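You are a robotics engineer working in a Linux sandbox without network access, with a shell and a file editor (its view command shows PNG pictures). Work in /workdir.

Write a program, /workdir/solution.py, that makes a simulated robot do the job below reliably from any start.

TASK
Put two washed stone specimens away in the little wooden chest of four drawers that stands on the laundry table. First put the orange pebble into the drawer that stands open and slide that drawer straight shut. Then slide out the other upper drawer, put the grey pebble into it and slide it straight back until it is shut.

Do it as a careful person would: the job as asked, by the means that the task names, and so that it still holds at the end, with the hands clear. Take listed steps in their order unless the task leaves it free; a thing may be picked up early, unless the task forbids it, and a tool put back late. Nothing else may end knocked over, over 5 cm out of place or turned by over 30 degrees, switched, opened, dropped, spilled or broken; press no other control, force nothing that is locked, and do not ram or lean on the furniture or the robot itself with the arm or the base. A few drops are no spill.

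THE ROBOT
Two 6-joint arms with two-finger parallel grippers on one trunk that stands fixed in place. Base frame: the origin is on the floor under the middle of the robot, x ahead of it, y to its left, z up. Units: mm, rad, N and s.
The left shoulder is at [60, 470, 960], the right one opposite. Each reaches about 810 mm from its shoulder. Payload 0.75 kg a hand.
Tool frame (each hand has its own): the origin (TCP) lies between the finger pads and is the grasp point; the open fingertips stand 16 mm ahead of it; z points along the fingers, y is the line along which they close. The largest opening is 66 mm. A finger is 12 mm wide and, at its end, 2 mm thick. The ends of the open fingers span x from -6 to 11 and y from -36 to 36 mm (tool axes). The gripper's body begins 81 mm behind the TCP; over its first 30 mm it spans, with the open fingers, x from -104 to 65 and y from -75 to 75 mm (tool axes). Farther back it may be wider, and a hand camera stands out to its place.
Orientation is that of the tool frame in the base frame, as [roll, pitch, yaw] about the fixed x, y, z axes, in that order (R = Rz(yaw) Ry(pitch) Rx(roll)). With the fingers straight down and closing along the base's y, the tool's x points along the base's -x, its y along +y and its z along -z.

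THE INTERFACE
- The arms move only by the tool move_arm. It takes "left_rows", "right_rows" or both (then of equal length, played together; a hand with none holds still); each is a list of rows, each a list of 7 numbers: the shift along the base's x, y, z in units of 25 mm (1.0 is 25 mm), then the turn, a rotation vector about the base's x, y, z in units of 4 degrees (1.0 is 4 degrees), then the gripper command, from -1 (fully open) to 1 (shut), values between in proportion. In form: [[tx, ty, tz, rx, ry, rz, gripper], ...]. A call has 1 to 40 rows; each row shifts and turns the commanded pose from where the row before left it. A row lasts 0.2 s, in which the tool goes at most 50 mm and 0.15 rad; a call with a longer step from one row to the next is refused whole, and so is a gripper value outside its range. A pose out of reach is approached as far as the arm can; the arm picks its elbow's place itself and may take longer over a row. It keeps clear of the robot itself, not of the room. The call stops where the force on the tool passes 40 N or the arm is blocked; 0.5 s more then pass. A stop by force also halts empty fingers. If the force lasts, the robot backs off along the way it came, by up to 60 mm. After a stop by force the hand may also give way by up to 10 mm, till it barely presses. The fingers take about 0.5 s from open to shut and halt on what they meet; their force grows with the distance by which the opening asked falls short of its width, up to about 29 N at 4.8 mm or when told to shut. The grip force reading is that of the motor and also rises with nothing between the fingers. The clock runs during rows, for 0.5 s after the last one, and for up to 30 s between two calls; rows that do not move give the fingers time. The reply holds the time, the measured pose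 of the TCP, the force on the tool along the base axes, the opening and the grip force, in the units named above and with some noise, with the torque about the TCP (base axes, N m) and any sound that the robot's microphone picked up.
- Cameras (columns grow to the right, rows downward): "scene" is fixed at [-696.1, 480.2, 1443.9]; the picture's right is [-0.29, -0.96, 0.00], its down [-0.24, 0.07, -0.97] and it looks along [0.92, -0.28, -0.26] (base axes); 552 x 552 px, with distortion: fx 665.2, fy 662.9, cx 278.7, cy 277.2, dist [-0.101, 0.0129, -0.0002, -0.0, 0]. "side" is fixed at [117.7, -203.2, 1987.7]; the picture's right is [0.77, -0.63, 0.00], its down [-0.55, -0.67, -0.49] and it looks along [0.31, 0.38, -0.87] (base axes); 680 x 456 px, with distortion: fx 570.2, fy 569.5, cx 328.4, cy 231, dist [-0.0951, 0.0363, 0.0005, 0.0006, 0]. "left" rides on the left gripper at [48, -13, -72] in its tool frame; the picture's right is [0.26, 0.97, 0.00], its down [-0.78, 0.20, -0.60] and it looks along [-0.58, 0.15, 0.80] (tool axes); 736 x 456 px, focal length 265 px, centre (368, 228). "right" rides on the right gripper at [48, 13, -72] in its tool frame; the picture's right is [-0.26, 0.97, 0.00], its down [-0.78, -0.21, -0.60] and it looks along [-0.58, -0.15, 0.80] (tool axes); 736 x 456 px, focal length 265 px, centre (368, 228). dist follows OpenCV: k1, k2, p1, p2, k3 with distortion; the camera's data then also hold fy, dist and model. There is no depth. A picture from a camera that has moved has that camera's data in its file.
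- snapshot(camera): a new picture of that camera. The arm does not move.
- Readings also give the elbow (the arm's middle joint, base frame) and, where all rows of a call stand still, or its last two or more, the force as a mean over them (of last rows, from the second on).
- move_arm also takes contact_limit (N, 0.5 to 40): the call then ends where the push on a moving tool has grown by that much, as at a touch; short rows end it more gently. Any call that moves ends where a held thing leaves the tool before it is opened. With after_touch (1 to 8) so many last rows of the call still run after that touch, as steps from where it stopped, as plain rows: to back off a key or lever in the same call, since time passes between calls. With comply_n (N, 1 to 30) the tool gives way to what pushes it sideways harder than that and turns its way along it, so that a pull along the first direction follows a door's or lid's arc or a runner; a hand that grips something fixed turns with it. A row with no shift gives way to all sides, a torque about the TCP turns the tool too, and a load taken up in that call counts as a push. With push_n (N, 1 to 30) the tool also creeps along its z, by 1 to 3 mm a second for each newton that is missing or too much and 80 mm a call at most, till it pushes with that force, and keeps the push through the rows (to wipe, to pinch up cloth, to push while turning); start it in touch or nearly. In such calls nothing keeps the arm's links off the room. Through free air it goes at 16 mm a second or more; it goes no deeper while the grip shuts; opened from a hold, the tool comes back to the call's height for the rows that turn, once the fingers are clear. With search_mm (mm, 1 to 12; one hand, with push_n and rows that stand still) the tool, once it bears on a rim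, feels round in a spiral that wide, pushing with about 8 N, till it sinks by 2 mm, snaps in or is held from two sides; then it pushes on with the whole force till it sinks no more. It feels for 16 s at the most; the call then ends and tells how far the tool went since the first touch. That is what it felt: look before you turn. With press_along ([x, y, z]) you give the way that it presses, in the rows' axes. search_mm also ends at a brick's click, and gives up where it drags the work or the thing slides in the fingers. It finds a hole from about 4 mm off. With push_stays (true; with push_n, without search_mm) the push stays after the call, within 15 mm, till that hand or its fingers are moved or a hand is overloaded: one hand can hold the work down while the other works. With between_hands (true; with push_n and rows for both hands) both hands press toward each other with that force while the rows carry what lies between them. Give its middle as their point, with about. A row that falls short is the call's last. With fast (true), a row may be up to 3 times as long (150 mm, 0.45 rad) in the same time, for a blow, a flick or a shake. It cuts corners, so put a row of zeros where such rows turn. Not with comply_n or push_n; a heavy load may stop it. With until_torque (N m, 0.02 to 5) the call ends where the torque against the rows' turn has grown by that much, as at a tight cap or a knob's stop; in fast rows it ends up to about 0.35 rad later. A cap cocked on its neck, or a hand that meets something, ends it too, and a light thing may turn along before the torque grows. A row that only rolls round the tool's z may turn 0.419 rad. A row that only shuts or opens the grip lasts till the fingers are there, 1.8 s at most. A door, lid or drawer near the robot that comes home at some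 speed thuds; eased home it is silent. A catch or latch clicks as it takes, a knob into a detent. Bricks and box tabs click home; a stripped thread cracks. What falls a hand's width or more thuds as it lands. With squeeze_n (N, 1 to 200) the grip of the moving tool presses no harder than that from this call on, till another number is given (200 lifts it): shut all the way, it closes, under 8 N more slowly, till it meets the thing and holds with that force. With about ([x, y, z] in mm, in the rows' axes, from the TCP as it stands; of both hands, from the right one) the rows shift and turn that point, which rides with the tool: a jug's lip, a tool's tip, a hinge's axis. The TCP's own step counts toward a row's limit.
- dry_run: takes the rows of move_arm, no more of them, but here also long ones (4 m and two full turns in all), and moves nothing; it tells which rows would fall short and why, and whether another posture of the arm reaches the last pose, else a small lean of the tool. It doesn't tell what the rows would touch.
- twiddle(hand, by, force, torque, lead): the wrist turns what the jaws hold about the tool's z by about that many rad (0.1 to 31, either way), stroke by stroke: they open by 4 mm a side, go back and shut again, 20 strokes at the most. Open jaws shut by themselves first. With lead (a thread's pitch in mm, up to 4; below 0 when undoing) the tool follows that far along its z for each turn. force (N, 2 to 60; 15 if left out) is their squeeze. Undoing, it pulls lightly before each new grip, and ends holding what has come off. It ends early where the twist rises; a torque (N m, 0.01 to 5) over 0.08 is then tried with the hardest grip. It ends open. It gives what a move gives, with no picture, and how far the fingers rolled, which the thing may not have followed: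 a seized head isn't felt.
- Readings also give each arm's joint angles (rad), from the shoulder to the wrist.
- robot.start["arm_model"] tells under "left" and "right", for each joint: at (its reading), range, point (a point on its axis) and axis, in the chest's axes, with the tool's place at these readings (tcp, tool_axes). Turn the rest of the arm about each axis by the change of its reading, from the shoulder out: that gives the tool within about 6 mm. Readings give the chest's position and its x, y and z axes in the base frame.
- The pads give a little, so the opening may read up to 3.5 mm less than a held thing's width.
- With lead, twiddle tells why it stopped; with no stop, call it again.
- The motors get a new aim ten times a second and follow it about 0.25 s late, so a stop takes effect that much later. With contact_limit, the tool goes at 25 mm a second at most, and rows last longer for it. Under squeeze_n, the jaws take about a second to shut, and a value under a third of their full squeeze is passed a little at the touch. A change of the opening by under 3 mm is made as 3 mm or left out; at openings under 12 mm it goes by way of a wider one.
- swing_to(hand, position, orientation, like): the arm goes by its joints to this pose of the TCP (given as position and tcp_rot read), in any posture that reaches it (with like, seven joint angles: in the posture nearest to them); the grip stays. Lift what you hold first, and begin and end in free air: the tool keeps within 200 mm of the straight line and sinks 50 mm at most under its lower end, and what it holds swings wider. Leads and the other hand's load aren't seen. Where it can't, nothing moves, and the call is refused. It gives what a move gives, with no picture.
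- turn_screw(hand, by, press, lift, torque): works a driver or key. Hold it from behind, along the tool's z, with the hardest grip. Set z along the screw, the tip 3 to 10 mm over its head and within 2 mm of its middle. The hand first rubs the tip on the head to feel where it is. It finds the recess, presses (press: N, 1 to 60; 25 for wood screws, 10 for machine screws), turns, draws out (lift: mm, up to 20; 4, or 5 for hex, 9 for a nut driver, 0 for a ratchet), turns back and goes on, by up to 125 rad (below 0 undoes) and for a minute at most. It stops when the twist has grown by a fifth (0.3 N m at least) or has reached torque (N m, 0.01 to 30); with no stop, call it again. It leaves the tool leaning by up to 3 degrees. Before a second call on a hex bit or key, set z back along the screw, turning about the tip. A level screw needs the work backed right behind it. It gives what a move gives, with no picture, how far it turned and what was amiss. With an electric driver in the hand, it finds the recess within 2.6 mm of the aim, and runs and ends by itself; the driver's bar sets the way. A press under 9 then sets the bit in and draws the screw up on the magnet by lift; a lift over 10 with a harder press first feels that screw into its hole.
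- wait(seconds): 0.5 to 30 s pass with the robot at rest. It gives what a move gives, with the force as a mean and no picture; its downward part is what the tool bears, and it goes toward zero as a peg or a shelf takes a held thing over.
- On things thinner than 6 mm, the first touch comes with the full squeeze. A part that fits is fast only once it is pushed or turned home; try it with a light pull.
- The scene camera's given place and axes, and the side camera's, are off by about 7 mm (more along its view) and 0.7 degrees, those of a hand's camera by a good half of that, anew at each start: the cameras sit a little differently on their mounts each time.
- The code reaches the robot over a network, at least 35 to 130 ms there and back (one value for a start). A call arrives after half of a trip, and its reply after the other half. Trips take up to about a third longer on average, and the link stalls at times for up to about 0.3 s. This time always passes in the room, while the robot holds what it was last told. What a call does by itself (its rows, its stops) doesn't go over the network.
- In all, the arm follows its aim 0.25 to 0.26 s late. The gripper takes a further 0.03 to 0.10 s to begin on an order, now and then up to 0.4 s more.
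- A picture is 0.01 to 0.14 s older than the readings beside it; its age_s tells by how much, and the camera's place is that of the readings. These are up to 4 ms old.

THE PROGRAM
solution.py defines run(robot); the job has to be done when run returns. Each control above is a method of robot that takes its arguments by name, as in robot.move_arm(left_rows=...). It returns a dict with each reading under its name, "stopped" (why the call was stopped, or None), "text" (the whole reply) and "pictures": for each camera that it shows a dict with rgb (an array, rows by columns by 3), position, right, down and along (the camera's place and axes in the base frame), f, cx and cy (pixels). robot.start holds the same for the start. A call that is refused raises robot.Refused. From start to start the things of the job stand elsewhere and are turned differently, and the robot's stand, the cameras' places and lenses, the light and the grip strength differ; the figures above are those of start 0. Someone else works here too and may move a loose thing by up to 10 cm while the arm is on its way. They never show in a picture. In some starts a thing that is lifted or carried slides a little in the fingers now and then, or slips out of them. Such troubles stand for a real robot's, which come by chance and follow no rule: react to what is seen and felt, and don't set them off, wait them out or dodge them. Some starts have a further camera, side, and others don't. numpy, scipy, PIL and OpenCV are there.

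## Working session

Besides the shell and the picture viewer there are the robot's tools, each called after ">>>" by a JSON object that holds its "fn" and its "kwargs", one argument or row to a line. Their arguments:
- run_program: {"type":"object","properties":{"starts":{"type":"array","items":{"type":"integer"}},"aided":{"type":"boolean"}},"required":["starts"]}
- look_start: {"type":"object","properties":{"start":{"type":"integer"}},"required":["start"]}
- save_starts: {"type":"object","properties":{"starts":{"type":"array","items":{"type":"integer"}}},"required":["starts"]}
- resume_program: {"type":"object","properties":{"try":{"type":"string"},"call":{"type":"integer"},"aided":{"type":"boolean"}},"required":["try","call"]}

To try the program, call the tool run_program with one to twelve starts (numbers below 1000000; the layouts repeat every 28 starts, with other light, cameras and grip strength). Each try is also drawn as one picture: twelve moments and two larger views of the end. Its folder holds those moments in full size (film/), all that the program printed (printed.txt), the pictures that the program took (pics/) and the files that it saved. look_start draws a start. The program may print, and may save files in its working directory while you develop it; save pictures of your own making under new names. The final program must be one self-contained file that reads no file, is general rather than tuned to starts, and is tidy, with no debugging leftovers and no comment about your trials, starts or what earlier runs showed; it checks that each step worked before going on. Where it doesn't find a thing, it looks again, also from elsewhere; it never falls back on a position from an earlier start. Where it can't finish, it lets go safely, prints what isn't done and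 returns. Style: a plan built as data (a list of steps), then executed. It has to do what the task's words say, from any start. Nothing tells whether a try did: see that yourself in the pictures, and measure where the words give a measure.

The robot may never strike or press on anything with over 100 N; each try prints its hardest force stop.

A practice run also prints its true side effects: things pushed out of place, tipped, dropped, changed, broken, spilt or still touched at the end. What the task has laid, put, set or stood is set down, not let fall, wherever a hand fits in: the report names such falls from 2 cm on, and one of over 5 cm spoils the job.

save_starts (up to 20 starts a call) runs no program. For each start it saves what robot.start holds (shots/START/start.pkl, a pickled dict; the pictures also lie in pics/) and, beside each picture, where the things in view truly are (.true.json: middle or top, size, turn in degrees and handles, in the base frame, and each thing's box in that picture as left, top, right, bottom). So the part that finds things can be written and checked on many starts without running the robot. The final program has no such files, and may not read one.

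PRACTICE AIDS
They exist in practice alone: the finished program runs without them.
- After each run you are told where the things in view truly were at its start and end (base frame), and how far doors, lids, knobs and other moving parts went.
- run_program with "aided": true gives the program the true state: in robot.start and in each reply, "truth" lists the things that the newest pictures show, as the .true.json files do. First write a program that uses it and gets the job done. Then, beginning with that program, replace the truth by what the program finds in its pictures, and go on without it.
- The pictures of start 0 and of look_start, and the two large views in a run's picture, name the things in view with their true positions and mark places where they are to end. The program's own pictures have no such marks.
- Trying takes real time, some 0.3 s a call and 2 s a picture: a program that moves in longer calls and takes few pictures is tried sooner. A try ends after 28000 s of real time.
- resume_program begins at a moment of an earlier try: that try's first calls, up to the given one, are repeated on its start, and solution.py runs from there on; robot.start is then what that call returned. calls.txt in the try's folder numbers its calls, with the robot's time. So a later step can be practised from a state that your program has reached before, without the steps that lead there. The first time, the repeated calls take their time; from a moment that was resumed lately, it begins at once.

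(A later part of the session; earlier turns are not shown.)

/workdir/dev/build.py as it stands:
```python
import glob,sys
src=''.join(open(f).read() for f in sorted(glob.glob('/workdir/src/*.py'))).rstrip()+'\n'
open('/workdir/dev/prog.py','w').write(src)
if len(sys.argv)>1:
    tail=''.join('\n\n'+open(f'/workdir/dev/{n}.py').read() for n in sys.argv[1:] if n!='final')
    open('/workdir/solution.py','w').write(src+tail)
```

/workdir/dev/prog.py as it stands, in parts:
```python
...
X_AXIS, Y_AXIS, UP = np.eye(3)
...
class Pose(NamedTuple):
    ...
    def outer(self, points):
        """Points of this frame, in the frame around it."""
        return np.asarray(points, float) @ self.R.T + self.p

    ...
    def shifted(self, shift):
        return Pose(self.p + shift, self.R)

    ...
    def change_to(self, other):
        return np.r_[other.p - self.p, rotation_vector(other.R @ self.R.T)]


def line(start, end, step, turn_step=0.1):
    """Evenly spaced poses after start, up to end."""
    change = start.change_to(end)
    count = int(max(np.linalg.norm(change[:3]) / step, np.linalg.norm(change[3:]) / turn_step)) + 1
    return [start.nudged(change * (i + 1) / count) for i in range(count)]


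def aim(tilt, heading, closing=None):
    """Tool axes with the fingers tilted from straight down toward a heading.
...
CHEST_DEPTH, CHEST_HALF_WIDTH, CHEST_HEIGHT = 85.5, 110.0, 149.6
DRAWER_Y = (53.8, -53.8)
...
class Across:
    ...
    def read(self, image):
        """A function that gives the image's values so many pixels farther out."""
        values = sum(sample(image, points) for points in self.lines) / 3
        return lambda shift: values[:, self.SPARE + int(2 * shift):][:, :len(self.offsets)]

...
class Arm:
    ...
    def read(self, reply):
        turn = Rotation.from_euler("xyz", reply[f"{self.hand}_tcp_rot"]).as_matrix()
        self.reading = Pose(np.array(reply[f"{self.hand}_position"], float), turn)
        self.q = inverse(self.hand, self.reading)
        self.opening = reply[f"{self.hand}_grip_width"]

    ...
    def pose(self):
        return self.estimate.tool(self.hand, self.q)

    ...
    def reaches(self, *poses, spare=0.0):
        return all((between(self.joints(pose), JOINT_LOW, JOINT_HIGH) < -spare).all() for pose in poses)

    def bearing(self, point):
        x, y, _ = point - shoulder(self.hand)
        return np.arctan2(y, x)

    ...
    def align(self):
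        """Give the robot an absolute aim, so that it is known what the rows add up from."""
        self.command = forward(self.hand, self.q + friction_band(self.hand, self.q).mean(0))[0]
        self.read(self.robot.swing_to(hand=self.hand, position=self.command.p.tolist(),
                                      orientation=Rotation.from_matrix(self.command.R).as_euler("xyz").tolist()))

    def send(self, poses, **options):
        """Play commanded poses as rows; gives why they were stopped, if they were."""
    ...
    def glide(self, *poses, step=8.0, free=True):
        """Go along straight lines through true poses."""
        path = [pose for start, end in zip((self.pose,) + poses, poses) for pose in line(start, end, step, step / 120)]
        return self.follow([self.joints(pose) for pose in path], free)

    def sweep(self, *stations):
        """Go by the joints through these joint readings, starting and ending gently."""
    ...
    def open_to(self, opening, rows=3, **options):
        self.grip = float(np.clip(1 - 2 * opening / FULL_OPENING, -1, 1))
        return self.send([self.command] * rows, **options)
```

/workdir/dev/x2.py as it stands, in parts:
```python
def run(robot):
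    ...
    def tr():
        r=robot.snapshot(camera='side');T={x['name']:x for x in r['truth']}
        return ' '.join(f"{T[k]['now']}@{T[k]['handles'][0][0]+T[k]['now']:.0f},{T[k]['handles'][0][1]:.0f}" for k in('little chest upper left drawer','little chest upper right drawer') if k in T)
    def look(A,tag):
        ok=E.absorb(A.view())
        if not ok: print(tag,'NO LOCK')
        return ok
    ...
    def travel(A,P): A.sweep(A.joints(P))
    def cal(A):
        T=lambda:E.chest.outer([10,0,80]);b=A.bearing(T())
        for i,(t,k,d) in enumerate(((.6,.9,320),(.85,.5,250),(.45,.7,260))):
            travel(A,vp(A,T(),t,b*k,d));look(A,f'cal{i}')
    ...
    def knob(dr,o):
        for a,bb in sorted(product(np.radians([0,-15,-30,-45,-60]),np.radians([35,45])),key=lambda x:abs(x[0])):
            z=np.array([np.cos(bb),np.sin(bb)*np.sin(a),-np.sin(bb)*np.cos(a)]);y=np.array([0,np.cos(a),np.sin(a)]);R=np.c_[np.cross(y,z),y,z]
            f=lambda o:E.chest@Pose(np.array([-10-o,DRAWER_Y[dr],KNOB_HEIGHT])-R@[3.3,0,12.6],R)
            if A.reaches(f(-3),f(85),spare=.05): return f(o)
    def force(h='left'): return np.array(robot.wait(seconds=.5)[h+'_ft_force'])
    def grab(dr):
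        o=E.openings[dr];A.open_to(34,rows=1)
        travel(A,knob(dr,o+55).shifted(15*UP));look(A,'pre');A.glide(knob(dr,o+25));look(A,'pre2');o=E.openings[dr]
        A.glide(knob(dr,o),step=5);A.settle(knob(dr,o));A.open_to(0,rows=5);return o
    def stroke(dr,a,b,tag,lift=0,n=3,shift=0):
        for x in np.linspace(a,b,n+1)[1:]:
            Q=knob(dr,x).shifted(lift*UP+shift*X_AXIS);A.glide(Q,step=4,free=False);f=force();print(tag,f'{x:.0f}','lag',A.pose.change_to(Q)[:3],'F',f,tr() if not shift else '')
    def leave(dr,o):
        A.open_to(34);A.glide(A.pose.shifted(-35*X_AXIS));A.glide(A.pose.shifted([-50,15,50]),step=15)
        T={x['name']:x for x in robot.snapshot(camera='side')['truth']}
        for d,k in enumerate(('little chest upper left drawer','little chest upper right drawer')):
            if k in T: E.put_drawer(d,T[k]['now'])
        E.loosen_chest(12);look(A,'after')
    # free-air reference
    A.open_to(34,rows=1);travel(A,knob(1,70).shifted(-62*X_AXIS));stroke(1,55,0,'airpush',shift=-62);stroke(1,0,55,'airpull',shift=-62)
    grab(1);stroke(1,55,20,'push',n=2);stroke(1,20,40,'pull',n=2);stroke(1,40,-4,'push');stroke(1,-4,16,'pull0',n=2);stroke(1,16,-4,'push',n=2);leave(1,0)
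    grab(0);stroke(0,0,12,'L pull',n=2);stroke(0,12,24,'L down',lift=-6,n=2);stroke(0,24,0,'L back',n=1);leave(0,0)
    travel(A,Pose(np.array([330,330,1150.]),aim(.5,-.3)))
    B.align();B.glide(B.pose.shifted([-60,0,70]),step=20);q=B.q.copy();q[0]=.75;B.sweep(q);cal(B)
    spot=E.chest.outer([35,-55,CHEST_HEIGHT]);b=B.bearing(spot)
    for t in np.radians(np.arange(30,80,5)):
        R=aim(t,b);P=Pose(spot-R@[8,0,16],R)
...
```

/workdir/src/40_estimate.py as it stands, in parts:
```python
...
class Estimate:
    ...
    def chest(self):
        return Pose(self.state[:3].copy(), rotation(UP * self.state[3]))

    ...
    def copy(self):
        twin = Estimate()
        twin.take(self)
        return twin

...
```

```bash
cd /workdir; python3 - <<'E'
s=open('dev/x2.py').read()
s=s[:s.index("    # free-air reference")]
s=s.replace('''for k in('little chest upper left drawer','little chest upper right drawer') if k in T)''','''for k in('little chest upper left drawer','little chest upper right drawer') if k in T)+str([(T[k]['centre'][2],T[k].get('tilt')) for k in('little chest',) if k in T])''')
s+='''    tgt=E.chest.outer([-25,DRAWER_Y[1],120]);b=A.bearing(tgt)
    for i,(t,cl) in enumerate(((.7,0),(.7,-1.2),(.7,-2.6))):
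        for dt in (0,.1,.2,.3):
            R=aim(t+dt,b,b+np.pi/2+cl);P=Pose(tgt+[-25,20,75],R)
            if A.reaches(P): travel(A,P);look(A,f'top{i}');break
    travel(A,Pose(tgt+[-70,60,100],aim(.7,b)));travel(A,knob(1,130).shifted(60*UP))
    grab(1);stroke(1,55,-4,'push18',lift=-18,n=2);stroke(1,-4,-14,'chest0',lift=0,n=1);stroke(1,-14,-24,'chest35',lift=-35,n=2);stroke(1,-24,-24,'rest',n=1);leave(1,0)
    grab(0);stroke(0,0,12,'L15',lift=-15,n=2);stroke(0,12,24,'L30',lift=-30,n=2);stroke(0,24,0,'L back',lift=-20,n=1);stroke(0,0,0,'rest',n=1);leave(0,0)
    travel(A,Pose(np.array([330,330,1150.]),aim(.5,-.3)))
    B.align();B.glide(B.pose.shifted([-60,0,70]),step=20);q=B.q.copy();q[0]=.75;B.sweep(q);cal(B)
    spot=E.chest.outer([35,-55,CHEST_HEIGHT]);b=B.bearing(spot)
    for t in np.radians(np.arange(30,80,5)):
        R=aim(t,b);P=Pose(spot-R@[11,0,16],R)
        if B.reaches(P,P.shifted(25*UP),spare=.02): break
    print('hold tilt',np.degrees(t));B.open_to(30,rows=1);travel(B,P.shifted([-20,-20,40]));B.glide(P.shifted(14*UP));B.glide(P.shifted(4*UP),step=3);print('F air',force('right'))
    c=B.command
    for d in(10,20,30,40):
        B.send(line(B.command,c.shifted(-d*UP),4));print('press',d,P.change_to(B.pose)*[1,1,1,57,57,57],force('right'))
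    o=grab(0);stroke(0,o,57,'held pull');print(P.change_to(B.pose)[:3],force('right'));leave(0,55);B.glide(P.shifted([-10,-10,30]),free=False)
'''
open('dev/x3.py','w').write(s)
E
python3 dev/build.py x3 log
```

```text
(no output)
```

>>> {"fn": "run_program", "kwargs": {
  "starts": [3,29,5,2],
  "aided": true
}}

```text
start 3: the program ran to its end; ended at 182 s after 127 calls; force stops 1, the hardest at 40 N; side effects: none; picture: runs/009_start3/film.png
truly, at the start (base frame, mm): agate pebble middle [387.0, 4.0, 910.0], turned 30.0 degrees; upper right drawer of the little chest top [553.0, 66.0, 980.0], turned -90.0 degrees; little chest upper right drawer middle [552.0, 66.0, 1001.0], slid to 55.0 (shut 0.0, open 55.0); little chest upper left drawer middle [607.0, 173.0, 1001.0], slid to 0.0 (shut 0.0, open 55.0); granite pebble middle [362.0, 232.0, 915.0], turned -103.0 degrees; upper left drawer of the little chest top [608.0, 173.0, 980.0], turned -90.0 degrees; spray bottle trigger middle [350.0, -403.0, 1125.0], turned to -0.0 degrees (shut 0.0, open 20.0); spray bottle middle [350.0, -440.0, 1035.0], turned -90.0 degrees; fuse box cover middle [330.0, 634.0, 1357.0], turned to -0.0 degrees (shut 0.0, open 100.0); fuse box sockets breaker middle [258.0, 655.0, 1379.0], turned to 28.0 degrees (shut -28.0, open 28.0); fuse box lights breaker middle [240.0, 655.0, 1379.0], turned to 28.0 degrees (shut -28.0, open 28.0); fuse box main breaker middle [214.0, 650.0, 1381.0], turned to 28.0 degrees (shut -28.0, open 28.0); mussel shell middle [372.0, -128.0, 910.0], turned -90.0 degrees; iron middle [650.0, -300.0, 976.0], turned -90.0 degrees
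truly, at the end (base frame, mm): agate pebble middle [387.0, 4.0, 910.0], turned 30.0 degrees; upper right drawer of the little chest top [624.0, 61.0, 980.0], turned -89.0 degrees; little chest upper right drawer middle [623.0, 61.0, 1001.0], slid to 0.0 (shut 0.0, open 55.0); little chest upper left drawer middle [567.0, 167.0, 1001.0], slid to 55.0 (shut 0.0, open 55.0); granite pebble middle [362.0, 232.0, 915.0], turned -103.0 degrees; upper left drawer of the little chest top [567.0, 167.0, 980.0], turned -89.0 degrees; little chest middle [628.0, 114.0, 975.0], turned -89.0 degrees; little chest lower right drawer middle [623.0, 61.0, 933.0], slid to 0.0 (shut 0.0, open 55.0); little chest lower left drawer middle [622.0, 168.0, 933.0], slid to 0.0 (shut 0.0, open 55.0); mussel shell middle [372.0, -128.0, 910.0], turned -90.0 degrees; buttons drawer middle [744.0, -233.0, 1384.0], slid to 0.0 (shut 0.0, open 122.0); iron middle [650.0, -300.0, 976.0], turned -90.0 degrees
truly, parts that move: little chest upper right drawer slides from 0 (shut) to 55 (open) mm: 55 at the start, -0 to 55 on the way, 0 at the end; little chest upper left drawer slides from 0 (shut) to 55 (open) mm: 0 at the start, 0 to 55 on the way, 55 at the end; spray bottle trigger turns from 0 (shut) to 20 (open) degrees: -0 at the start, -0 to -0 on the way, -0 at the end; fuse box cover turns from 0 (shut) to 100 (open) degrees: -0 at the start, -0 to -0 on the way, -0 at the end; fuse box sockets breaker turns from -28 (shut) to 28 (open) degrees: 28 at the start, 28 to 28 on the way, 28 at the end; fuse box lights breaker turns from -28 (shut) to 28 (open) degrees: 28 at the start, 28 to 28 on the way, 28 at the end; fuse box main breaker turns from -28 (shut) to 28 (open) degrees: 28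 at the start, 28 to 28 on the way, 28 at the end; little chest lower left drawer slides from 0 (shut) to 55 (open) mm: 0 at the start, 0 to 0 on the way, 0 at the end
push18 26 lag [  0.3   0.5 -17.3] F [-12.3  13.    6.2] 0.0@561,172 27.1@561,65[(975.0, 0)]
push18 -4 lag [  1.5   0.8 -17.3] F [-16.2  14.1   6.2] 0.0@561,172 -0.0@562,65[(975.0, 0)]
chest0 -14 lag [ 3.9  2.4 -0.4] F [-17.5  16.5   0.6] 0.0@568,170 -0.0@570,63[(975.0, 1)]
chest35 -19 lag [  3.4   4.1 -30.2] F [-3.8 -5.9 20.3] 0.0@571,168 -0.0@573,61[(975.0, 0)]
chest35 -24 lag [  3.4   5.7 -29.9] F [-18.6  14.3   9.5] 0.0@577,166 -0.0@578,59[(975.0, 0)]
rest -24 lag [3.8 5.  4. ] F [-16.3  14.9   0.5] 0.0@577,167 -0.0@578,60[(975.0, 0)]
L15 6 lag [ -5.5  -0.7 -14.6] F [11.9 -9.  15.2] 0.1@577,167 0.0@577,60[(975.0, 0)]
L15 12 lag [ -2.9  -2.  -13.7] F [ 15.6 -10.1   3.5] 0.3@568,169 0.0@570,62[(977.0, 2)]
L30 18 lag [ -6.8  -2.  -24.8] F [ 7.7 -3.5 16. ] 0.4@566,169 0.0@568,62[(977.0, 3)]
L30 24 lag [ -5.2  -1.9 -21.2] F [ 8.  -5.5 17.5] 0.5@560,169 0.0@561,62[(979.0, 7)]
L back 0 lag [  0.3   1.2 -13.2] F [-16.1  10.9   5.2] -0.0@578,166 0.0@579,59[(975.0, 0)]
rest 0 lag [1.5 0.2 5.2] F [ -1.   -0.4 -10.3] 0.0@577,167 0.0@578,60[(976.0, 1)]
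hold tilt 75.0
  STOP call 92 stopped in row 4 (right hand): the force on the tool passed its limit at 40 N (the readings are from after the stop); the commanded pose is now the me
F air [11.3 11.6  4.7]
press 10 [-0.3  0.1  0.2 -0.3 -0.  -0.2] [15.7 15.7  4.7]
press 20 [-0.4 -0.1 -0.   0.5 -0.8 -0.2] [20.6 19.9  8. ]
press 30 [-0.9 -1.1  0.   1.  -1.4 -0.1] [19.  18.2 11.3]
press 40 [-1.8 -2.2 -0.4  1.3 -2.3 -0.1] [17.3 17.2 13.6]
held pull 19 lag [-3.2 -0.3  0.4] F [ 18.3 -12.6  -0.3] 16.6@575,167 0.0@576,60[(975.0, 0)]
held pull 38 lag [-3.2 -0.3  0.6] F [ 17.8 -13.1  -0.5] 35.4@574,166 0.0@576,60[(975.0, 0)]
held pull 57 lag [-2.8 -0.2  0.6] F [ 17.9 -13.   -0.1] 54.7@575,166 0.0@576,60[(975.0, 0)]
[-1.9 -2.4 -0.3] [3.4 3.3 8.1]
real 664 s

start 29: the program ran to its end; ended at 180 s after 132 calls; force stops 0; side effects: none; picture: runs/009_start29/film.png
truly, at the start (base frame, mm): agate pebble middle [369.0, 18.0, 910.0], turned -86.0 degrees; upper right drawer of the little chest top [553.0, 16.0, 980.0], turned -90.0 degrees; little chest upper right drawer middle [552.0, 16.0, 1001.0], slid to 55.0 (shut 0.0, open 55.0); little chest upper left drawer middle [607.0, 123.0, 1001.0], slid to 0.0 (shut 0.0, open 55.0); granite pebble middle [358.0, 186.0, 915.0], turned -103.0 degrees; upper left drawer of the little chest top [608.0, 123.0, 980.0], turned -90.0 degrees; spray bottle trigger middle [350.0, -453.0, 1125.0], turned to -0.0 degrees (shut 0.0, open 20.0); spray bottle middle [350.0, -490.0, 1035.0], turned -90.0 degrees; fuse box cover middle [330.0, 584.0, 1357.0], turned to -0.0 degrees (shut 0.0, open 100.0); fuse box sockets breaker middle [258.0, 605.0, 1379.0], turned to 28.0 degrees (shut -28.0, open 28.0); fuse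 box lights breaker middle [240.0, 605.0, 1379.0], turned to 28.0 degrees (shut -28.0, open 28.0); fuse box main breaker middle [214.0, 600.0, 1381.0], turned to 28.0 degrees (shut -28.0, open 28.0); fuse box oven breaker middle [420.0, 605.0, 1379.0], turned to 28.0 degrees (shut -28.0, open 28.0); iron heat dial middle [650.0, -365.0, 979.0], turned to 0.0 degrees (shut 0.0, open 270.0); laundry table left drawer middle [416.0, 282.0, 798.0], slid to 0.0 (shut 0.0, open 270.0); iron middle [650.0, -350.0, 976.0], turned -90.0 degrees
truly, at the end (base frame, mm): agate pebble middle [369.0, 18.0, 910.0], turned -86.0 degrees; upper right drawer of the little chest top [624.0, 12.0, 980.0], turned -90.0 degrees; little chest upper right drawer middle [623.0, 12.0, 1001.0], slid to 0.0 (shut 0.0, open 55.0); little chest upper left drawer middle [569.0, 119.0, 1001.0], slid to 55.0 (shut 0.0, open 55.0); granite pebble middle [358.0, 186.0, 915.0], turned -103.0 degrees; upper left drawer of the little chest top [570.0, 119.0, 980.0], turned -90.0 degrees; little chest middle [629.0, 66.0, 975.0], turned -90.0 degrees; little chest lower right drawer middle [623.0, 12.0, 933.0], slid to 0.0 (shut 0.0, open 55.0); little chest lower left drawer middle [624.0, 119.0, 933.0], slid to 0.0 (shut 0.0, open 55.0); mussel shell middle [489.0, -146.0, 910.0], turned -90.0 degrees; laundry table left drawer middle [416.0, 282.0, 798.0], slid to 0.0 (shut 0.0, open 270.0); iron heat dial middle [650.0, -365.0, 979.0], turned to 0.0 degrees (shut 0.0, open 270.0); iron middle [650.0, -350.0, 976.0], turned -90.0 degrees; buttons drawer middle [744.0, -283.0, 1384.0], slid to 0.0 (shut 0.0, open 122.0)
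truly, parts that move: little chest upper right drawer slides from 0 (shut) to 55 (open) mm: 55 at the start, -0 to 55 on the way, 0 at the end; little chest upper left drawer slides from 0 (shut) to 55 (open) mm: 0 at the start, 0 to 55 on the way, 55 at the end; spray bottle trigger turns from 0 (shut) to 20 (open) degrees: -0 at the start, -0 to -0 on the way, -0 at the end; fuse box cover turns from 0 (shut) to 100 (open) degrees: -0 at the start, -0 to -0 on the way, -0 at the end; fuse box sockets breaker turns from -28 (shut) to 28 (open) degrees: 28 at the start, 28 to 28 on the way, 28 at the end; fuse box lights breaker turns from -28 (shut) to 28 (open) degrees: 28 at the start, 28 to 28 on the way, 28 at the end; fuse box main breaker turns from -28 (shut) to 28 (open) degrees: 28 at the start, 28 to 28 on the way, 28 at the end; fuse box oven breaker turns from -28 (shut) to 28 (open) degrees: 28 at the start, 28 to 28 on the way, 28 at the end
push18 26 lag [ -0.1   0.4 -17.7] F [-12.   14.6   7. ] 0.0@560,123 26.1@560,16[(975.0, 0)]
push18 -4 lag [  1.8   1.1 -17.3] F [-9.1  5.8 10.6] 0.0@561,122 -0.0@562,15[(975.0, 0)]
chest0 -14 lag [ 4.4  4.1 -0.5] F [-19.7  22.7   0. ] -0.0@568,119 -0.0@569,12[(975.0, 1)]
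chest35 -19 lag [  4.9   5.2 -33.7] F [-13.4   6.9  16.5] 0.0@573,118 -0.0@573,11[(975.0, 0)]
chest35 -24 lag [  6.3   6.4 -33.4] F [-18.1  17.5  10.6] 0.0@577,116 -0.0@577,9[(975.0, 0)]
rest -24 lag [5.6 6.3 0.8] F [-12.3  10.4   0.7] 0.0@578,116 -0.0@578,9[(975.0, 0)]
L15 6 lag [ -0.6   0.2 -14. ] F [ 16.7 -15.9   2.9] 4.1@578,116 0.0@579,9[(975.0, 1)]
L15 12 lag [ -2.3  -0.8 -13.8] F [ 6.  -5.7 11.7] 4.7@574,117 0.0@575,10[(976.0, 1)]
L30 18 lag [ -5.9  -0.9 -24.5] F [ 3.1  0.4 14.5] 4.9@572,117 0.0@573,10[(977.0, 2)]
L30 24 lag [ -5.8  -0.7 -21.6] F [ 8.7 -5.  15.3] 5.0@566,117 0.0@567,10[(979.0, 5)]
L back 0 lag [  0.6   1.8 -10.6] F [-14.3  13.7   3.4] -0.0@579,114 0.0@580,7[(975.0, 0)]
rest 0 lag [0.2 0.3 4.3] F [  1.7  -1.2 -11.2] 0.0@580,116 -0.0@582,9[(977.0, 4)]
hold tilt 65.0
F air [ 2.3 -0.2  5.9]
press 10 [ 1.6  1.   0.2  0.5 -1.2 -0. ] [12.8  9.7 12.3]
press 20 [ 0.9  1.2 -0.   1.  -1.9 -0. ] [16.8 14.3 16.6]
press 30 [ 0.9  1.6 -0.2  1.7 -2.7  0.2] [14.9 12.6 18.9]
press 40 [ 0.4  1.8 -0.4  2.2 -3.4  0.1] [14.3 11.7 21.2]
held pull 19 lag [-1.3 -0.1 -4.3] F [ 17.3 -16.2   0.8] 19.0@578,119 0.0@577,12[(975.0, 0)]
held pull 38 lag [-0.9 -0.  -4.2] F [ 16.  -14.9  -0.1] 38.6@578,119 0.0@577,12[(975.0, 0)]
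held pull 57 lag [-1.9 -0.3 -4. ] F [ 19.1 -19.    0.3] 55.0@577,120 0.0@576,12[(975.0, 0)]
[ 0.4  2.  -0.4] [-1.2 -0.8 15. ]
real 652 s

start 5: the program ran to its end; ended at 180 s after 123 calls; force stops 0; side effects: none; picture: runs/009_start5/film.png
truly, at the start (base frame, mm): agate pebble middle [271.0, -139.0, 910.0], turned -154.0 degrees; upper right drawer of the little chest top [553.0, 16.0, 980.0], turned -90.0 degrees; little chest upper right drawer middle [552.0, 16.0, 1001.0], slid to 55.0 (shut 0.0, open 55.0); little chest upper left drawer middle [607.0, 123.0, 1001.0], slid to 0.0 (shut 0.0, open 55.0); granite pebble middle [325.0, 302.0, 915.0], turned 108.0 degrees; spray bottle trigger middle [350.0, -453.0, 1125.0], turned to -0.0 degrees (shut 0.0, open 20.0); spray bottle middle [350.0, -490.0, 1035.0], turned -90.0 degrees; fuse box cover middle [330.0, 584.0, 1357.0], turned to -0.0 degrees (shut 0.0, open 100.0); fuse box oven breaker middle [420.0, 605.0, 1379.0], turned to 28.0 degrees (shut -28.0, open 28.0); mussel shell middle [391.0, -178.0, 910.0], turned -90.0 degrees; iron heat dial middle [650.0, -365.0, 979.0], turned to 0.0 degrees (shut 0.0, open 270.0); iron middle [650.0, -350.0, 976.0], turned -90.0 degrees
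truly, at the end (base frame, mm): agate pebble middle [271.0, -139.0, 910.0], turned -154.0 degrees; upper right drawer of the little chest top [623.0, 11.0, 980.0], turned -89.0 degrees; little chest upper right drawer middle [623.0, 11.0, 1001.0], slid to 0.0 (shut 0.0, open 55.0); little chest upper left drawer middle [567.0, 117.0, 1001.0], slid to 55.0 (shut 0.0, open 55.0); granite pebble middle [325.0, 302.0, 915.0], turned 108.0 degrees; upper left drawer of the little chest top [567.0, 117.0, 980.0], turned -89.0 degrees; little chest middle [627.0, 64.0, 975.0], turned -89.0 degrees; little chest lower right drawer middle [623.0, 11.0, 933.0], slid to 0.0 (shut 0.0, open 55.0); little chest lower left drawer middle [622.0, 118.0, 933.0], slid to 0.0 (shut 0.0, open 55.0); mussel shell middle [391.0, -178.0, 910.0], turned -90.0 degrees; iron heat dial middle [650.0, -365.0, 979.0], turned to 0.0 degrees (shut 0.0, open 270.0); iron middle [650.0, -350.0, 976.0], turned -90.0 degrees; buttons drawer middle [744.0, -283.0, 1384.0], slid to 0.0 (shut 0.0, open 122.0)
truly, parts that move: little chest upper right drawer slides from 0 (shut) to 55 (open) mm: 55 at the start, -0 to 55 on the way, 0 at the end; little chest upper left drawer slides from 0 (shut) to 55 (open) mm: 0 at the start, 0 to 55 on the way, 55 at the end; spray bottle trigger turns from 0 (shut) to 20 (open) degrees: -0 at the start, -0 to -0 on the way, -0 at the end; fuse box cover turns from 0 (shut) to 100 (open) degrees: -0 at the start, -0 to -0 on the way, -0 at the end; fuse box oven breaker turns from -28 (shut) to 28 (open) degrees: 28 at the start, 28 to 28 on the way, 28 at the end; iron heat dial turns from 0 (shut) to 270 (open) degrees: 0 at the start, 0 to 0 on the way, 0 at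 the end; little chest lower left drawer slides from 0 (shut) to 55 (open) mm: 0 at the start, 0 to 0 on the way, 0 at the end; little chest lower right drawer slides from 0 (shut) to 55 (open) mm: 0 at the start, 0 to 0 on the way, 0 at the end
push18 26 lag [  2.2   1.4 -17.6] F [-14.9  16.9   5.7] 0.0@561,122 30.4@562,15[(975.0, 0)]
push18 -4 lag [  2.9   2.8 -17.7] F [-14.   13.3   5.6] 0.0@562,120 3.5@564,13[(975.0, 0)]
chest0 -14 lag [ 5.4  4.2 -0.5] F [-20.7  22.3  -0.3] 0.0@568,119 1.9@569,12[(975.0, 0)]
chest35 -19 lag [  4.6   5.4 -32.7] F [  1.8 -12.1  21.4] 0.0@571,117 -0.0@572,10[(975.0, 0)]
chest35 -24 lag [  6.4   6.7 -32.6] F [-20.3  17.4   9.4] 0.0@575,116 -0.0@576,9[(975.0, 0)]
rest -24 lag [5.  5.1 2.2] F [  6.4 -13.6   6.9] 0.0@576,117 -0.0@577,10[(975.0, 0)]
L15 6 lag [ -2.7  -0.3 -14.2] F [ 15.  -12.    3.6] 2.5@576,117 0.0@576,10[(975.0, 1)]
L15 12 lag [ -1.1  -0.3 -14.3] F [ 17.1 -15.3   3.5] 9.3@575,117 0.0@576,10[(975.0, 1)]
L30 18 lag [ -6.2  -0.2 -28.8] F [ 5.9 -3.  18.3] 9.4@574,117 0.0@575,10[(975.0, 1)]
L30 24 lag [ -3.8  -0.1 -26. ] F [ 0.6  1.5 15.2] 9.4@565,117 0.0@567,10[(978.0, 5)]
L back 0 lag [  0.4   0.4 -17.6] F [-16.5  11.7   6.5] -0.0@576,117 0.0@577,10[(975.0, 0)]
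rest 0 lag [0.5 0.3 2.1] F [-13.3  12.4  -0.2] 0.0@576,117 0.0@577,10[(975.0, 0)]
hold tilt 65.0
F air [25.1 22.2  5.4]
press 10 [-1.9  0.2  0.6  0.4 -0.5  0.1] [26.  20.1  3.4]
press 20 [-2.8 -0.4  0.3  0.9 -1.2  0.2] [22.1 18.5  5.5]
press 30 [-3.4 -0.4 -0.   1.3 -2.   0.3] [19.7 16.4  7.7]
press 40 [-4.1 -0.9 -0.5  1.9 -2.8  0.4] [18.8 14.7  9.9]
held pull 19 lag [-0.5  0.1 -0.2] F [ 18.8 -16.   -1.6] 18.9@577,116 0.0@577,10[(975.0, 0)]
held pull 38 lag [-0.3  0.1 -0.2] F [ 17.6 -16.   -2.7] 38.5@576,116 0.0@577,10[(975.0, 0)]
held pull 57 lag [-0.7 -0.6 -0.2] F [ 16.3 -16.2  -1.9] 55.0@575,117 0.0@576,10[(975.0, 0)]
[-4.1 -1.  -0.5] [3.7 3.9 5.1]
real 629 s

start 2: the program ran to its end; ended at 182 s after 131 calls; force stops 0; side effects: none; picture: runs/009_start2/film.png
truly, at the start (base frame, mm): agate pebble middle [428.0, 90.0, 910.0], turned 108.0 degrees; upper right drawer of the little chest top [553.0, 66.0, 980.0], turned -90.0 degrees; little chest upper right drawer middle [552.0, 66.0, 1001.0], slid to 55.0 (shut 0.0, open 55.0); little chest upper left drawer middle [607.0, 173.0, 1001.0], slid to 0.0 (shut 0.0, open 55.0); granite pebble middle [282.0, 307.0, 915.0], turned 39.0 degrees; upper left drawer of the little chest top [608.0, 173.0, 980.0], turned -90.0 degrees; spray bottle trigger middle [350.0, -403.0, 1125.0], turned to -0.0 degrees (shut 0.0, open 20.0); spray bottle middle [350.0, -440.0, 1035.0], turned -90.0 degrees; laundry table left drawer middle [416.0, 332.0, 798.0], slid to 0.0 (shut 0.0, open 270.0); iron heat dial middle [650.0, -315.0, 979.0], turned to 0.0 degrees (shut 0.0, open 270.0); mussel shell middle [421.0, -128.0, 910.0], turned -90.0 degrees; iron middle [650.0, -300.0, 976.0], turned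 -90.0 degrees
truly, at the end (base frame, mm): agate pebble middle [428.0, 90.0, 910.0], turned 108.0 degrees; upper right drawer of the little chest top [625.0, 64.0, 980.0], turned -88.0 degrees; little chest upper right drawer middle [624.0, 64.0, 1001.0], slid to 0.0 (shut 0.0, open 55.0); little chest upper left drawer middle [565.0, 169.0, 1001.0], slid to 55.0 (shut 0.0, open 55.0); granite pebble middle [282.0, 307.0, 915.0], turned 39.0 degrees; upper left drawer of the little chest top [565.0, 169.0, 980.0], turned -88.0 degrees; little chest middle [627.0, 118.0, 975.0], turned -88.0 degrees; little chest lower right drawer middle [624.0, 64.0, 933.0], slid to 0.0 (shut 0.0, open 55.0); little chest lower left drawer middle [620.0, 171.0, 933.0], slid to 0.0 (shut 0.0, open 55.0); laundry table left drawer middle [416.0, 332.0, 798.0], slid to 0.0 (shut 0.0, open 270.0); mussel shell middle [421.0, -128.0, 910.0], turned -90.0 degrees; iron heat dial middle [650.0, -315.0, 979.0], turned to 0.0 degrees (shut 0.0, open 270.0); iron middle [650.0, -300.0, 976.0], turned -90.0 degrees; laundry table right drawer middle [416.0, -173.0, 798.0], slid to 0.0 (shut 0.0, open 270.0); buttons drawer middle [744.0, -233.0, 1384.0], slid to 0.0 (shut 0.0, open 122.0)
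truly, parts that move: little chest upper right drawer slides from 0 (shut) to 55 (open) mm: 55 at the start, -0 to 55 on the way, 0 at the end; little chest upper left drawer slides from 0 (shut) to 55 (open) mm: 0 at the start, 0 to 55 on the way, 55 at the end; spray bottle trigger turns from 0 (shut) to 20 (open) degrees: -0 at the start, -0 to -0 on the way, -0 at the end; laundry table left drawer slides from 0 (shut) to 270 (open) mm: 0 at the start, 0 to 0 on the way, 0 at the end; iron heat dial turns from 0 (shut) to 270 (open) degrees: 0 at the start, 0 to 0 on the way, 0 at the end; little chest lower left drawer slides from 0 (shut) to 55 (open) mm: 0 at the start, 0 to 0 on the way, 0 at the end; little chest lower right drawer slides from 0 (shut) to 55 (open) mm: 0 at the start, 0 to 0 on the way, 0 at the end; laundry table right drawer slides from 0 (shut) to 270 (open) mm: 0 at the start, 0 to 0 on the way, 0 at the end
push18 26 lag [ -2.1  -0.8 -16.9] F [-10.5  12.6   8.3] 0.0@561,174 23.0@560,67[(975.0, 0)]
push18 -4 lag [  1.    1.6 -15.8] F [-17.4  16.4   5.6] 0.0@562,172 -0.0@563,65[(975.0, 0)]
chest0 -14 lag [3.5 3.7 1.2] F [-19.4  18.3  -0.2] 0.0@569,169 -0.0@570,62[(975.0, 0)]
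chest35 -19 lag [  2.4   5.2 -27.6] F [-3.1 -6.3 19. ] 0.0@571,168 -0.0@574,61[(975.0, 0)]
chest35 -24 lag [  2.5   6.8 -27.1] F [-13.7   6.9  13. ] 0.0@575,166 -0.0@579,59[(975.0, 0)]
rest -24 lag [2.6 5.1 6.5] F [-20.1  19.8  -1.1] -0.0@577,168 -0.0@579,61[(975.0, 1)]
L15 6 lag [ -4.6  -0.6 -14.1] F [ 12.6 -10.9  15.4] 1.6@577,167 0.0@580,60[(975.0, 0)]
L15 12 lag [ -1.3  -0.8 -14. ] F [ 17.1 -12.3   4.5] 10.8@576,167 0.0@580,60[(975.0, 0)]
L30 18 lag [ -3.8  -0.8 -22.7] F [ 5.4 -4.6 17. ] 11.0@574,167 0.0@577,60[(976.0, 1)]
  STOP call 68 stopped in row 9 (left hand): the held thing left the tool; the commanded pose is now the measured one
L30 24 lag [ 0.3 -2.1 -0.8] F [-0.1  1.   1. ] 16.9@575,167 0.0@578,61[(975.0, 0)]
L back 0 lag [  1.   -0.5 -13. ] F [-15.9  13.6  -2.1] 14.0@592,168 -0.0@595,61[(980.0, 9)]
rest 0 lag [-0.6  0.1 -3.8] F [-10.1   9.2  -5.6] 14.0@599,168 -0.0@602,62[(982.0, 12)]
hold tilt 75.0
F air [12.1 11.3  9.6]
press 10 [ 0.8  1.3  0.5  0.4 -1.2  0.1] [22.8 19.8 16.9]
press 20 [ 0.6  1.1  1.   1.  -2.   0.3] [17.6 18.  17.9]
press 30 [ 0.2  0.7  1.4  1.1 -3.   0.3] [20.1 18.3 21.9]
press 40 [ 0.3  0.4  1.8  1.5 -3.9  0.3] [16.4 16.  25.1]
held pull 19 lag [ 0.4 -0.1  0.2] F [ 17.4 -14.8  -0.6] 20.2@574,167 0.0@578,61[(975.0, 0)]
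held pull 38 lag [ 1.2 -0.3  0.1] F [ 16.2 -16.1  -1.1] 40.0@575,167 0.0@578,61[(975.0, 0)]
held pull 57 lag [-0.8 -1.   0.2] F [ 20.2 -19.   -2. ] 55.0@573,167 0.0@577,62[(975.0, 0)]
[0.5 0.4 1.8] [ 4.4  2.9 18.3]
real 656 s
```

```bash
cd /workdir && wc -l src/*.py dev/*.py && cat src/00* src/10* src/20* 2>/dev/null
```

```text
    86 src/10_geometry.py
   103 src/20_model.py
   217 src/30_pictures.py
   122 src/40_estimate.py
   121 src/50_finding.py
    55 src/60_room.py
   127 src/70_arm.py
    20 dev/band.py
    22 dev/band2.py
     6 dev/build.py
     7 dev/common.py
    19 dev/crop.py
    37 dev/dv.py
    24 dev/fing.py
    40 dev/kin.py
    18 dev/log.py
    17 dev/mont.py
   829 dev/prog.py
     9 dev/summ.py
    25 dev/t1.py
    72 dev/t2.py
    51 dev/t3.py
    23 dev/t4.py
    25 dev/t5.py
    21 dev/t6.py
    13 dev/t7.py
   127 dev/vis0.py
    58 dev/x1.py
    63 dev/x2.py
    62 dev/x3.py
  2419 total
"""Put the orange and the grey pebble away in the upper drawers of the little chest.

Lengths are in mm and angles in rad. The chest's frame has its origin on the table under the
middle of the front, x into the chest, y to the left and z up.
"""
from dataclasses import dataclass
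from itertools import product
from typing import NamedTuple

import cv2
import numpy as np
from scipy.spatial.transform import Rotation

# ------------------------------------------------------------------------------------ geometry

X_AXIS, Y_AXIS, UP = np.eye(3)


class Trouble(Exception):
    """A step cannot be done."""


def unit(vector):
    return np.asarray(vector, float) / np.linalg.norm(vector)


def rotation(vector):
    return cv2.Rodrigues(np.asarray(vector, float))[0]


def rotation_vector(matrix):
    return Rotation.from_matrix(matrix).as_rotvec()


def corners(xs, ys, zs):
    return np.array(list(product(xs, ys, zs)), float)


class Pose(NamedTuple):
    p: np.ndarray
    R: np.ndarray

    def __matmul__(self, other):
        return Pose(self.p + self.R @ other.p, self.R @ other.R)

    def inverse(self):
        return Pose(-self.R.T @ self.p, self.R.T)

    def outer(self, points):
        """Points of this frame, in the frame around it."""
        return np.asarray(points, float) @ self.R.T + self.p

    def inner(self, points):
        """Points of the frame around, in this frame."""
        return (np.asarray(points, float) - self.p) @ self.R

    def shifted(self, shift):
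        return Pose(self.p + shift, self.R)

    def nudged(self, change):
        return Pose(self.p + change[:3], rotation(change[3:6]) @ self.R)

    def change_to(self, other):
        return np.r_[other.p - self.p, rotation_vector(other.R @ self.R.T)]


def line(start, end, step, turn_step=0.1):
    """Evenly spaced poses after start, up to end."""
    change = start.change_to(end)
    count = int(max(np.linalg.norm(change[:3]) / step, np.linalg.norm(change[3:]) / turn_step)) + 1
    return [start.nudged(change * (i + 1) / count) for i in range(count)]


def aim(tilt, heading, closing=None):
    """Tool axes with the fingers tilted from straight down toward a heading.

    The fingers close as nearly as they can along the level direction at the angle closing,
    which by default lies across the heading.
    """
    closing = heading + np.pi / 2 if closing is None else closing
    z = np.array([np.sin(tilt) * np.cos(heading), np.sin(tilt) * np.sin(heading), -np.cos(tilt)])
    y = np.array([np.cos(closing), np.sin(closing), 0.0])
    y = unit(y - z * (y @ z))
    return np.c_[np.cross(y, z), y, z]


# ------------------------------------------------------------------------------- the robot's build

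SIDES = {"left": -1, "right": 1}
UPPER_ARM, FOREARM, HAND = np.array([60.0, 0.0, 300.0]), 300.0, 199.7
JOINT_LOW = np.array([-2.9, -1.7, 0.48, -2.9, 0.2, -2.9])
JOINT_HIGH = np.array([2.9, 1.15, 2.95, 2.9, 2.12, 2.9])
FULL_OPENING = 66.0
FINGERTIP = 16.0


def shoulder(hand):
    return np.array([60.0, -470.0 * SIDES[hand], 960.0])


def forward(hand, q):
    """The tool's pose at the joint angles q, and each joint's axis and a point on it."""
    side = SIDES[hand]
    links = ((side * UP, np.zeros(3)), (Y_AXIS, UPPER_ARM), (Y_AXIS, FOREARM * UP),
             (side * UP, np.zeros(3)), (Y_AXIS, np.zeros(3)), (side * UP, HAND * UP))
    p, R, axes, points = shoulder(hand), np.eye(3), [], []
    for angle, (axis, link) in zip(q, links):
        axes.append(R @ axis)
        points.append(p)
        R = R @ rotation(axis * angle)
        p = p + R @ link
    return Pose(p, R), np.array(axes), np.array(points)


def inverse(hand, tool):
    """The joint angles that give the tool this pose; the elbow is straight if it is too far."""
    side = SIDES[hand]
    wrist = tool.p - HAND * tool.R[:, 2] - shoulder(hand)
    upper, crook = np.linalg.norm(UPPER_ARM), np.arctan2(UPPER_ARM[0], UPPER_ARM[2])
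    waist = np.arctan2(wrist[1], wrist[0])
    bend = np.arccos(np.clip((wrist @ wrist - upper ** 2 - FOREARM ** 2) / (2 * upper * FOREARM), -1, 1))
    lift = (np.arctan2(np.hypot(wrist[0], wrist[1]), wrist[2]) - crook
            - np.arctan2(FOREARM * np.sin(bend), upper + FOREARM * np.cos(bend)))
    M = (rotation(UP * waist) @ rotation(Y_AXIS * (lift + bend + crook))).T @ tool.R
    return np.array([side * waist, lift, bend + crook, side * np.arctan2(M[1, 2], M[0, 2]),
                     np.arccos(np.clip(M[2, 2], -1, 1)), side * np.arctan2(M[2, 1], -M[2, 0])])


def finger_wedge(side, opening, length):
    """Corners of the last part of a finger, in the tool's frame."""
    return np.array([[x, side * (opening / 2 + y), FINGERTIP - s] for s in (0, length)
                     for x in (-1.55 - 0.361 * s, 8.13 + 0.202 * s)
                     for y in (0.099 * s, 2.05 + 0.435 * s)])


def finger_root(side, opening):
    """Corners of the thick part of a finger, in the tool's frame."""
    outline = ((18, -33), (25, -38), (28, -45), (26, -52), (19, -57), (19, -66), (-24, -62),
               (-26, -48), (-22, -38))
    return np.array([[x, side * (opening / 2 + y), z] for x, z in outline for y in (5.5, 28)])


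# ------------------------------------------------------------------------------- the chest's build

TABLE_HEIGHT = 900.0
CHEST_DEPTH, CHEST_HALF_WIDTH, CHEST_HEIGHT = 85.5, 110.0, 149.6
DRAWER_Y = (53.8, -53.8)
DRAWER_HALF_WIDTH, DRAWER_FACE, DRAWER_BOTTOM, DRAWER_RIM = 47.9, -1.9, 76.2, 139.6
DRAWER_ROUNDING, DRAWER_BOTTOM_ROUNDING = 10.8, 6.1
DRAWER_TRAVEL, DRAWER_LENGTH, DRAWER_FLOOR, DRAWER_WALL, TOP_BOARD = 55.0, 71.0, 80.0, 4.5, 6.0
KNOB_RADIUS, KNOB_END, KNOB_HEIGHT, LOWER_KNOB_HEIGHT = 5.5, -17.4, 111.0, 42.6


class Part(NamedTuple):
    points: np.ndarray
    is_knob: bool
    drawer: int


def drawer_shell(drawer, opening):
    """Corners of the part of an upper drawer that stands out of the chest."""
    quarter = np.linspace(0, np.pi / 2, 4)
    levels = [(DRAWER_RIM, 0)] + [(DRAWER_BOTTOM + DRAWER_BOTTOM_ROUNDING * (1 - np.sin(a)),
                                   DRAWER_BOTTOM_ROUNDING * (1 - np.cos(a))) for a in quarter]
    points = []
    for (z, inset), side in product(levels, (1, -1)):
        radius = DRAWER_ROUNDING - inset
        points += [[DRAWER_FACE + DRAWER_ROUNDING - radius * np.cos(a) - opening,
                    side * (DRAWER_HALF_WIDTH - DRAWER_ROUNDING + radius * np.sin(a)), z]
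                   for a in quarter]
        points.append([12, side * (DRAWER_HALF_WIDTH - inset), z])
    return np.array(points) + DRAWER_Y[drawer] * Y_AXIS


def chest_parts(openings):
    """The chest as convex parts, the body first; drawer is -1 for those that never slide."""
    parts = [Part(corners((0, CHEST_DEPTH), (-CHEST_HALF_WIDTH, CHEST_HALF_WIDTH), (0, CHEST_HEIGHT)),
                  False, -1)]
    circle = np.linspace(0, 2 * np.pi, 14, endpoint=False)
    knob = np.array([[x, KNOB_RADIUS * np.cos(a), KNOB_RADIUS * np.sin(a)]
                     for x in (DRAWER_FACE, KNOB_END) for a in circle])
    for drawer, (y, opening) in enumerate(zip(DRAWER_Y, openings)):
        if opening > 12:
            parts.append(Part(drawer_shell(drawer, opening), False, drawer))
        parts.append(Part(knob + [-opening, y, KNOB_HEIGHT], True, drawer))
        parts.append(Part(knob + [0, y, LOWER_KNOB_HEIGHT], True, -1))
    return parts
```

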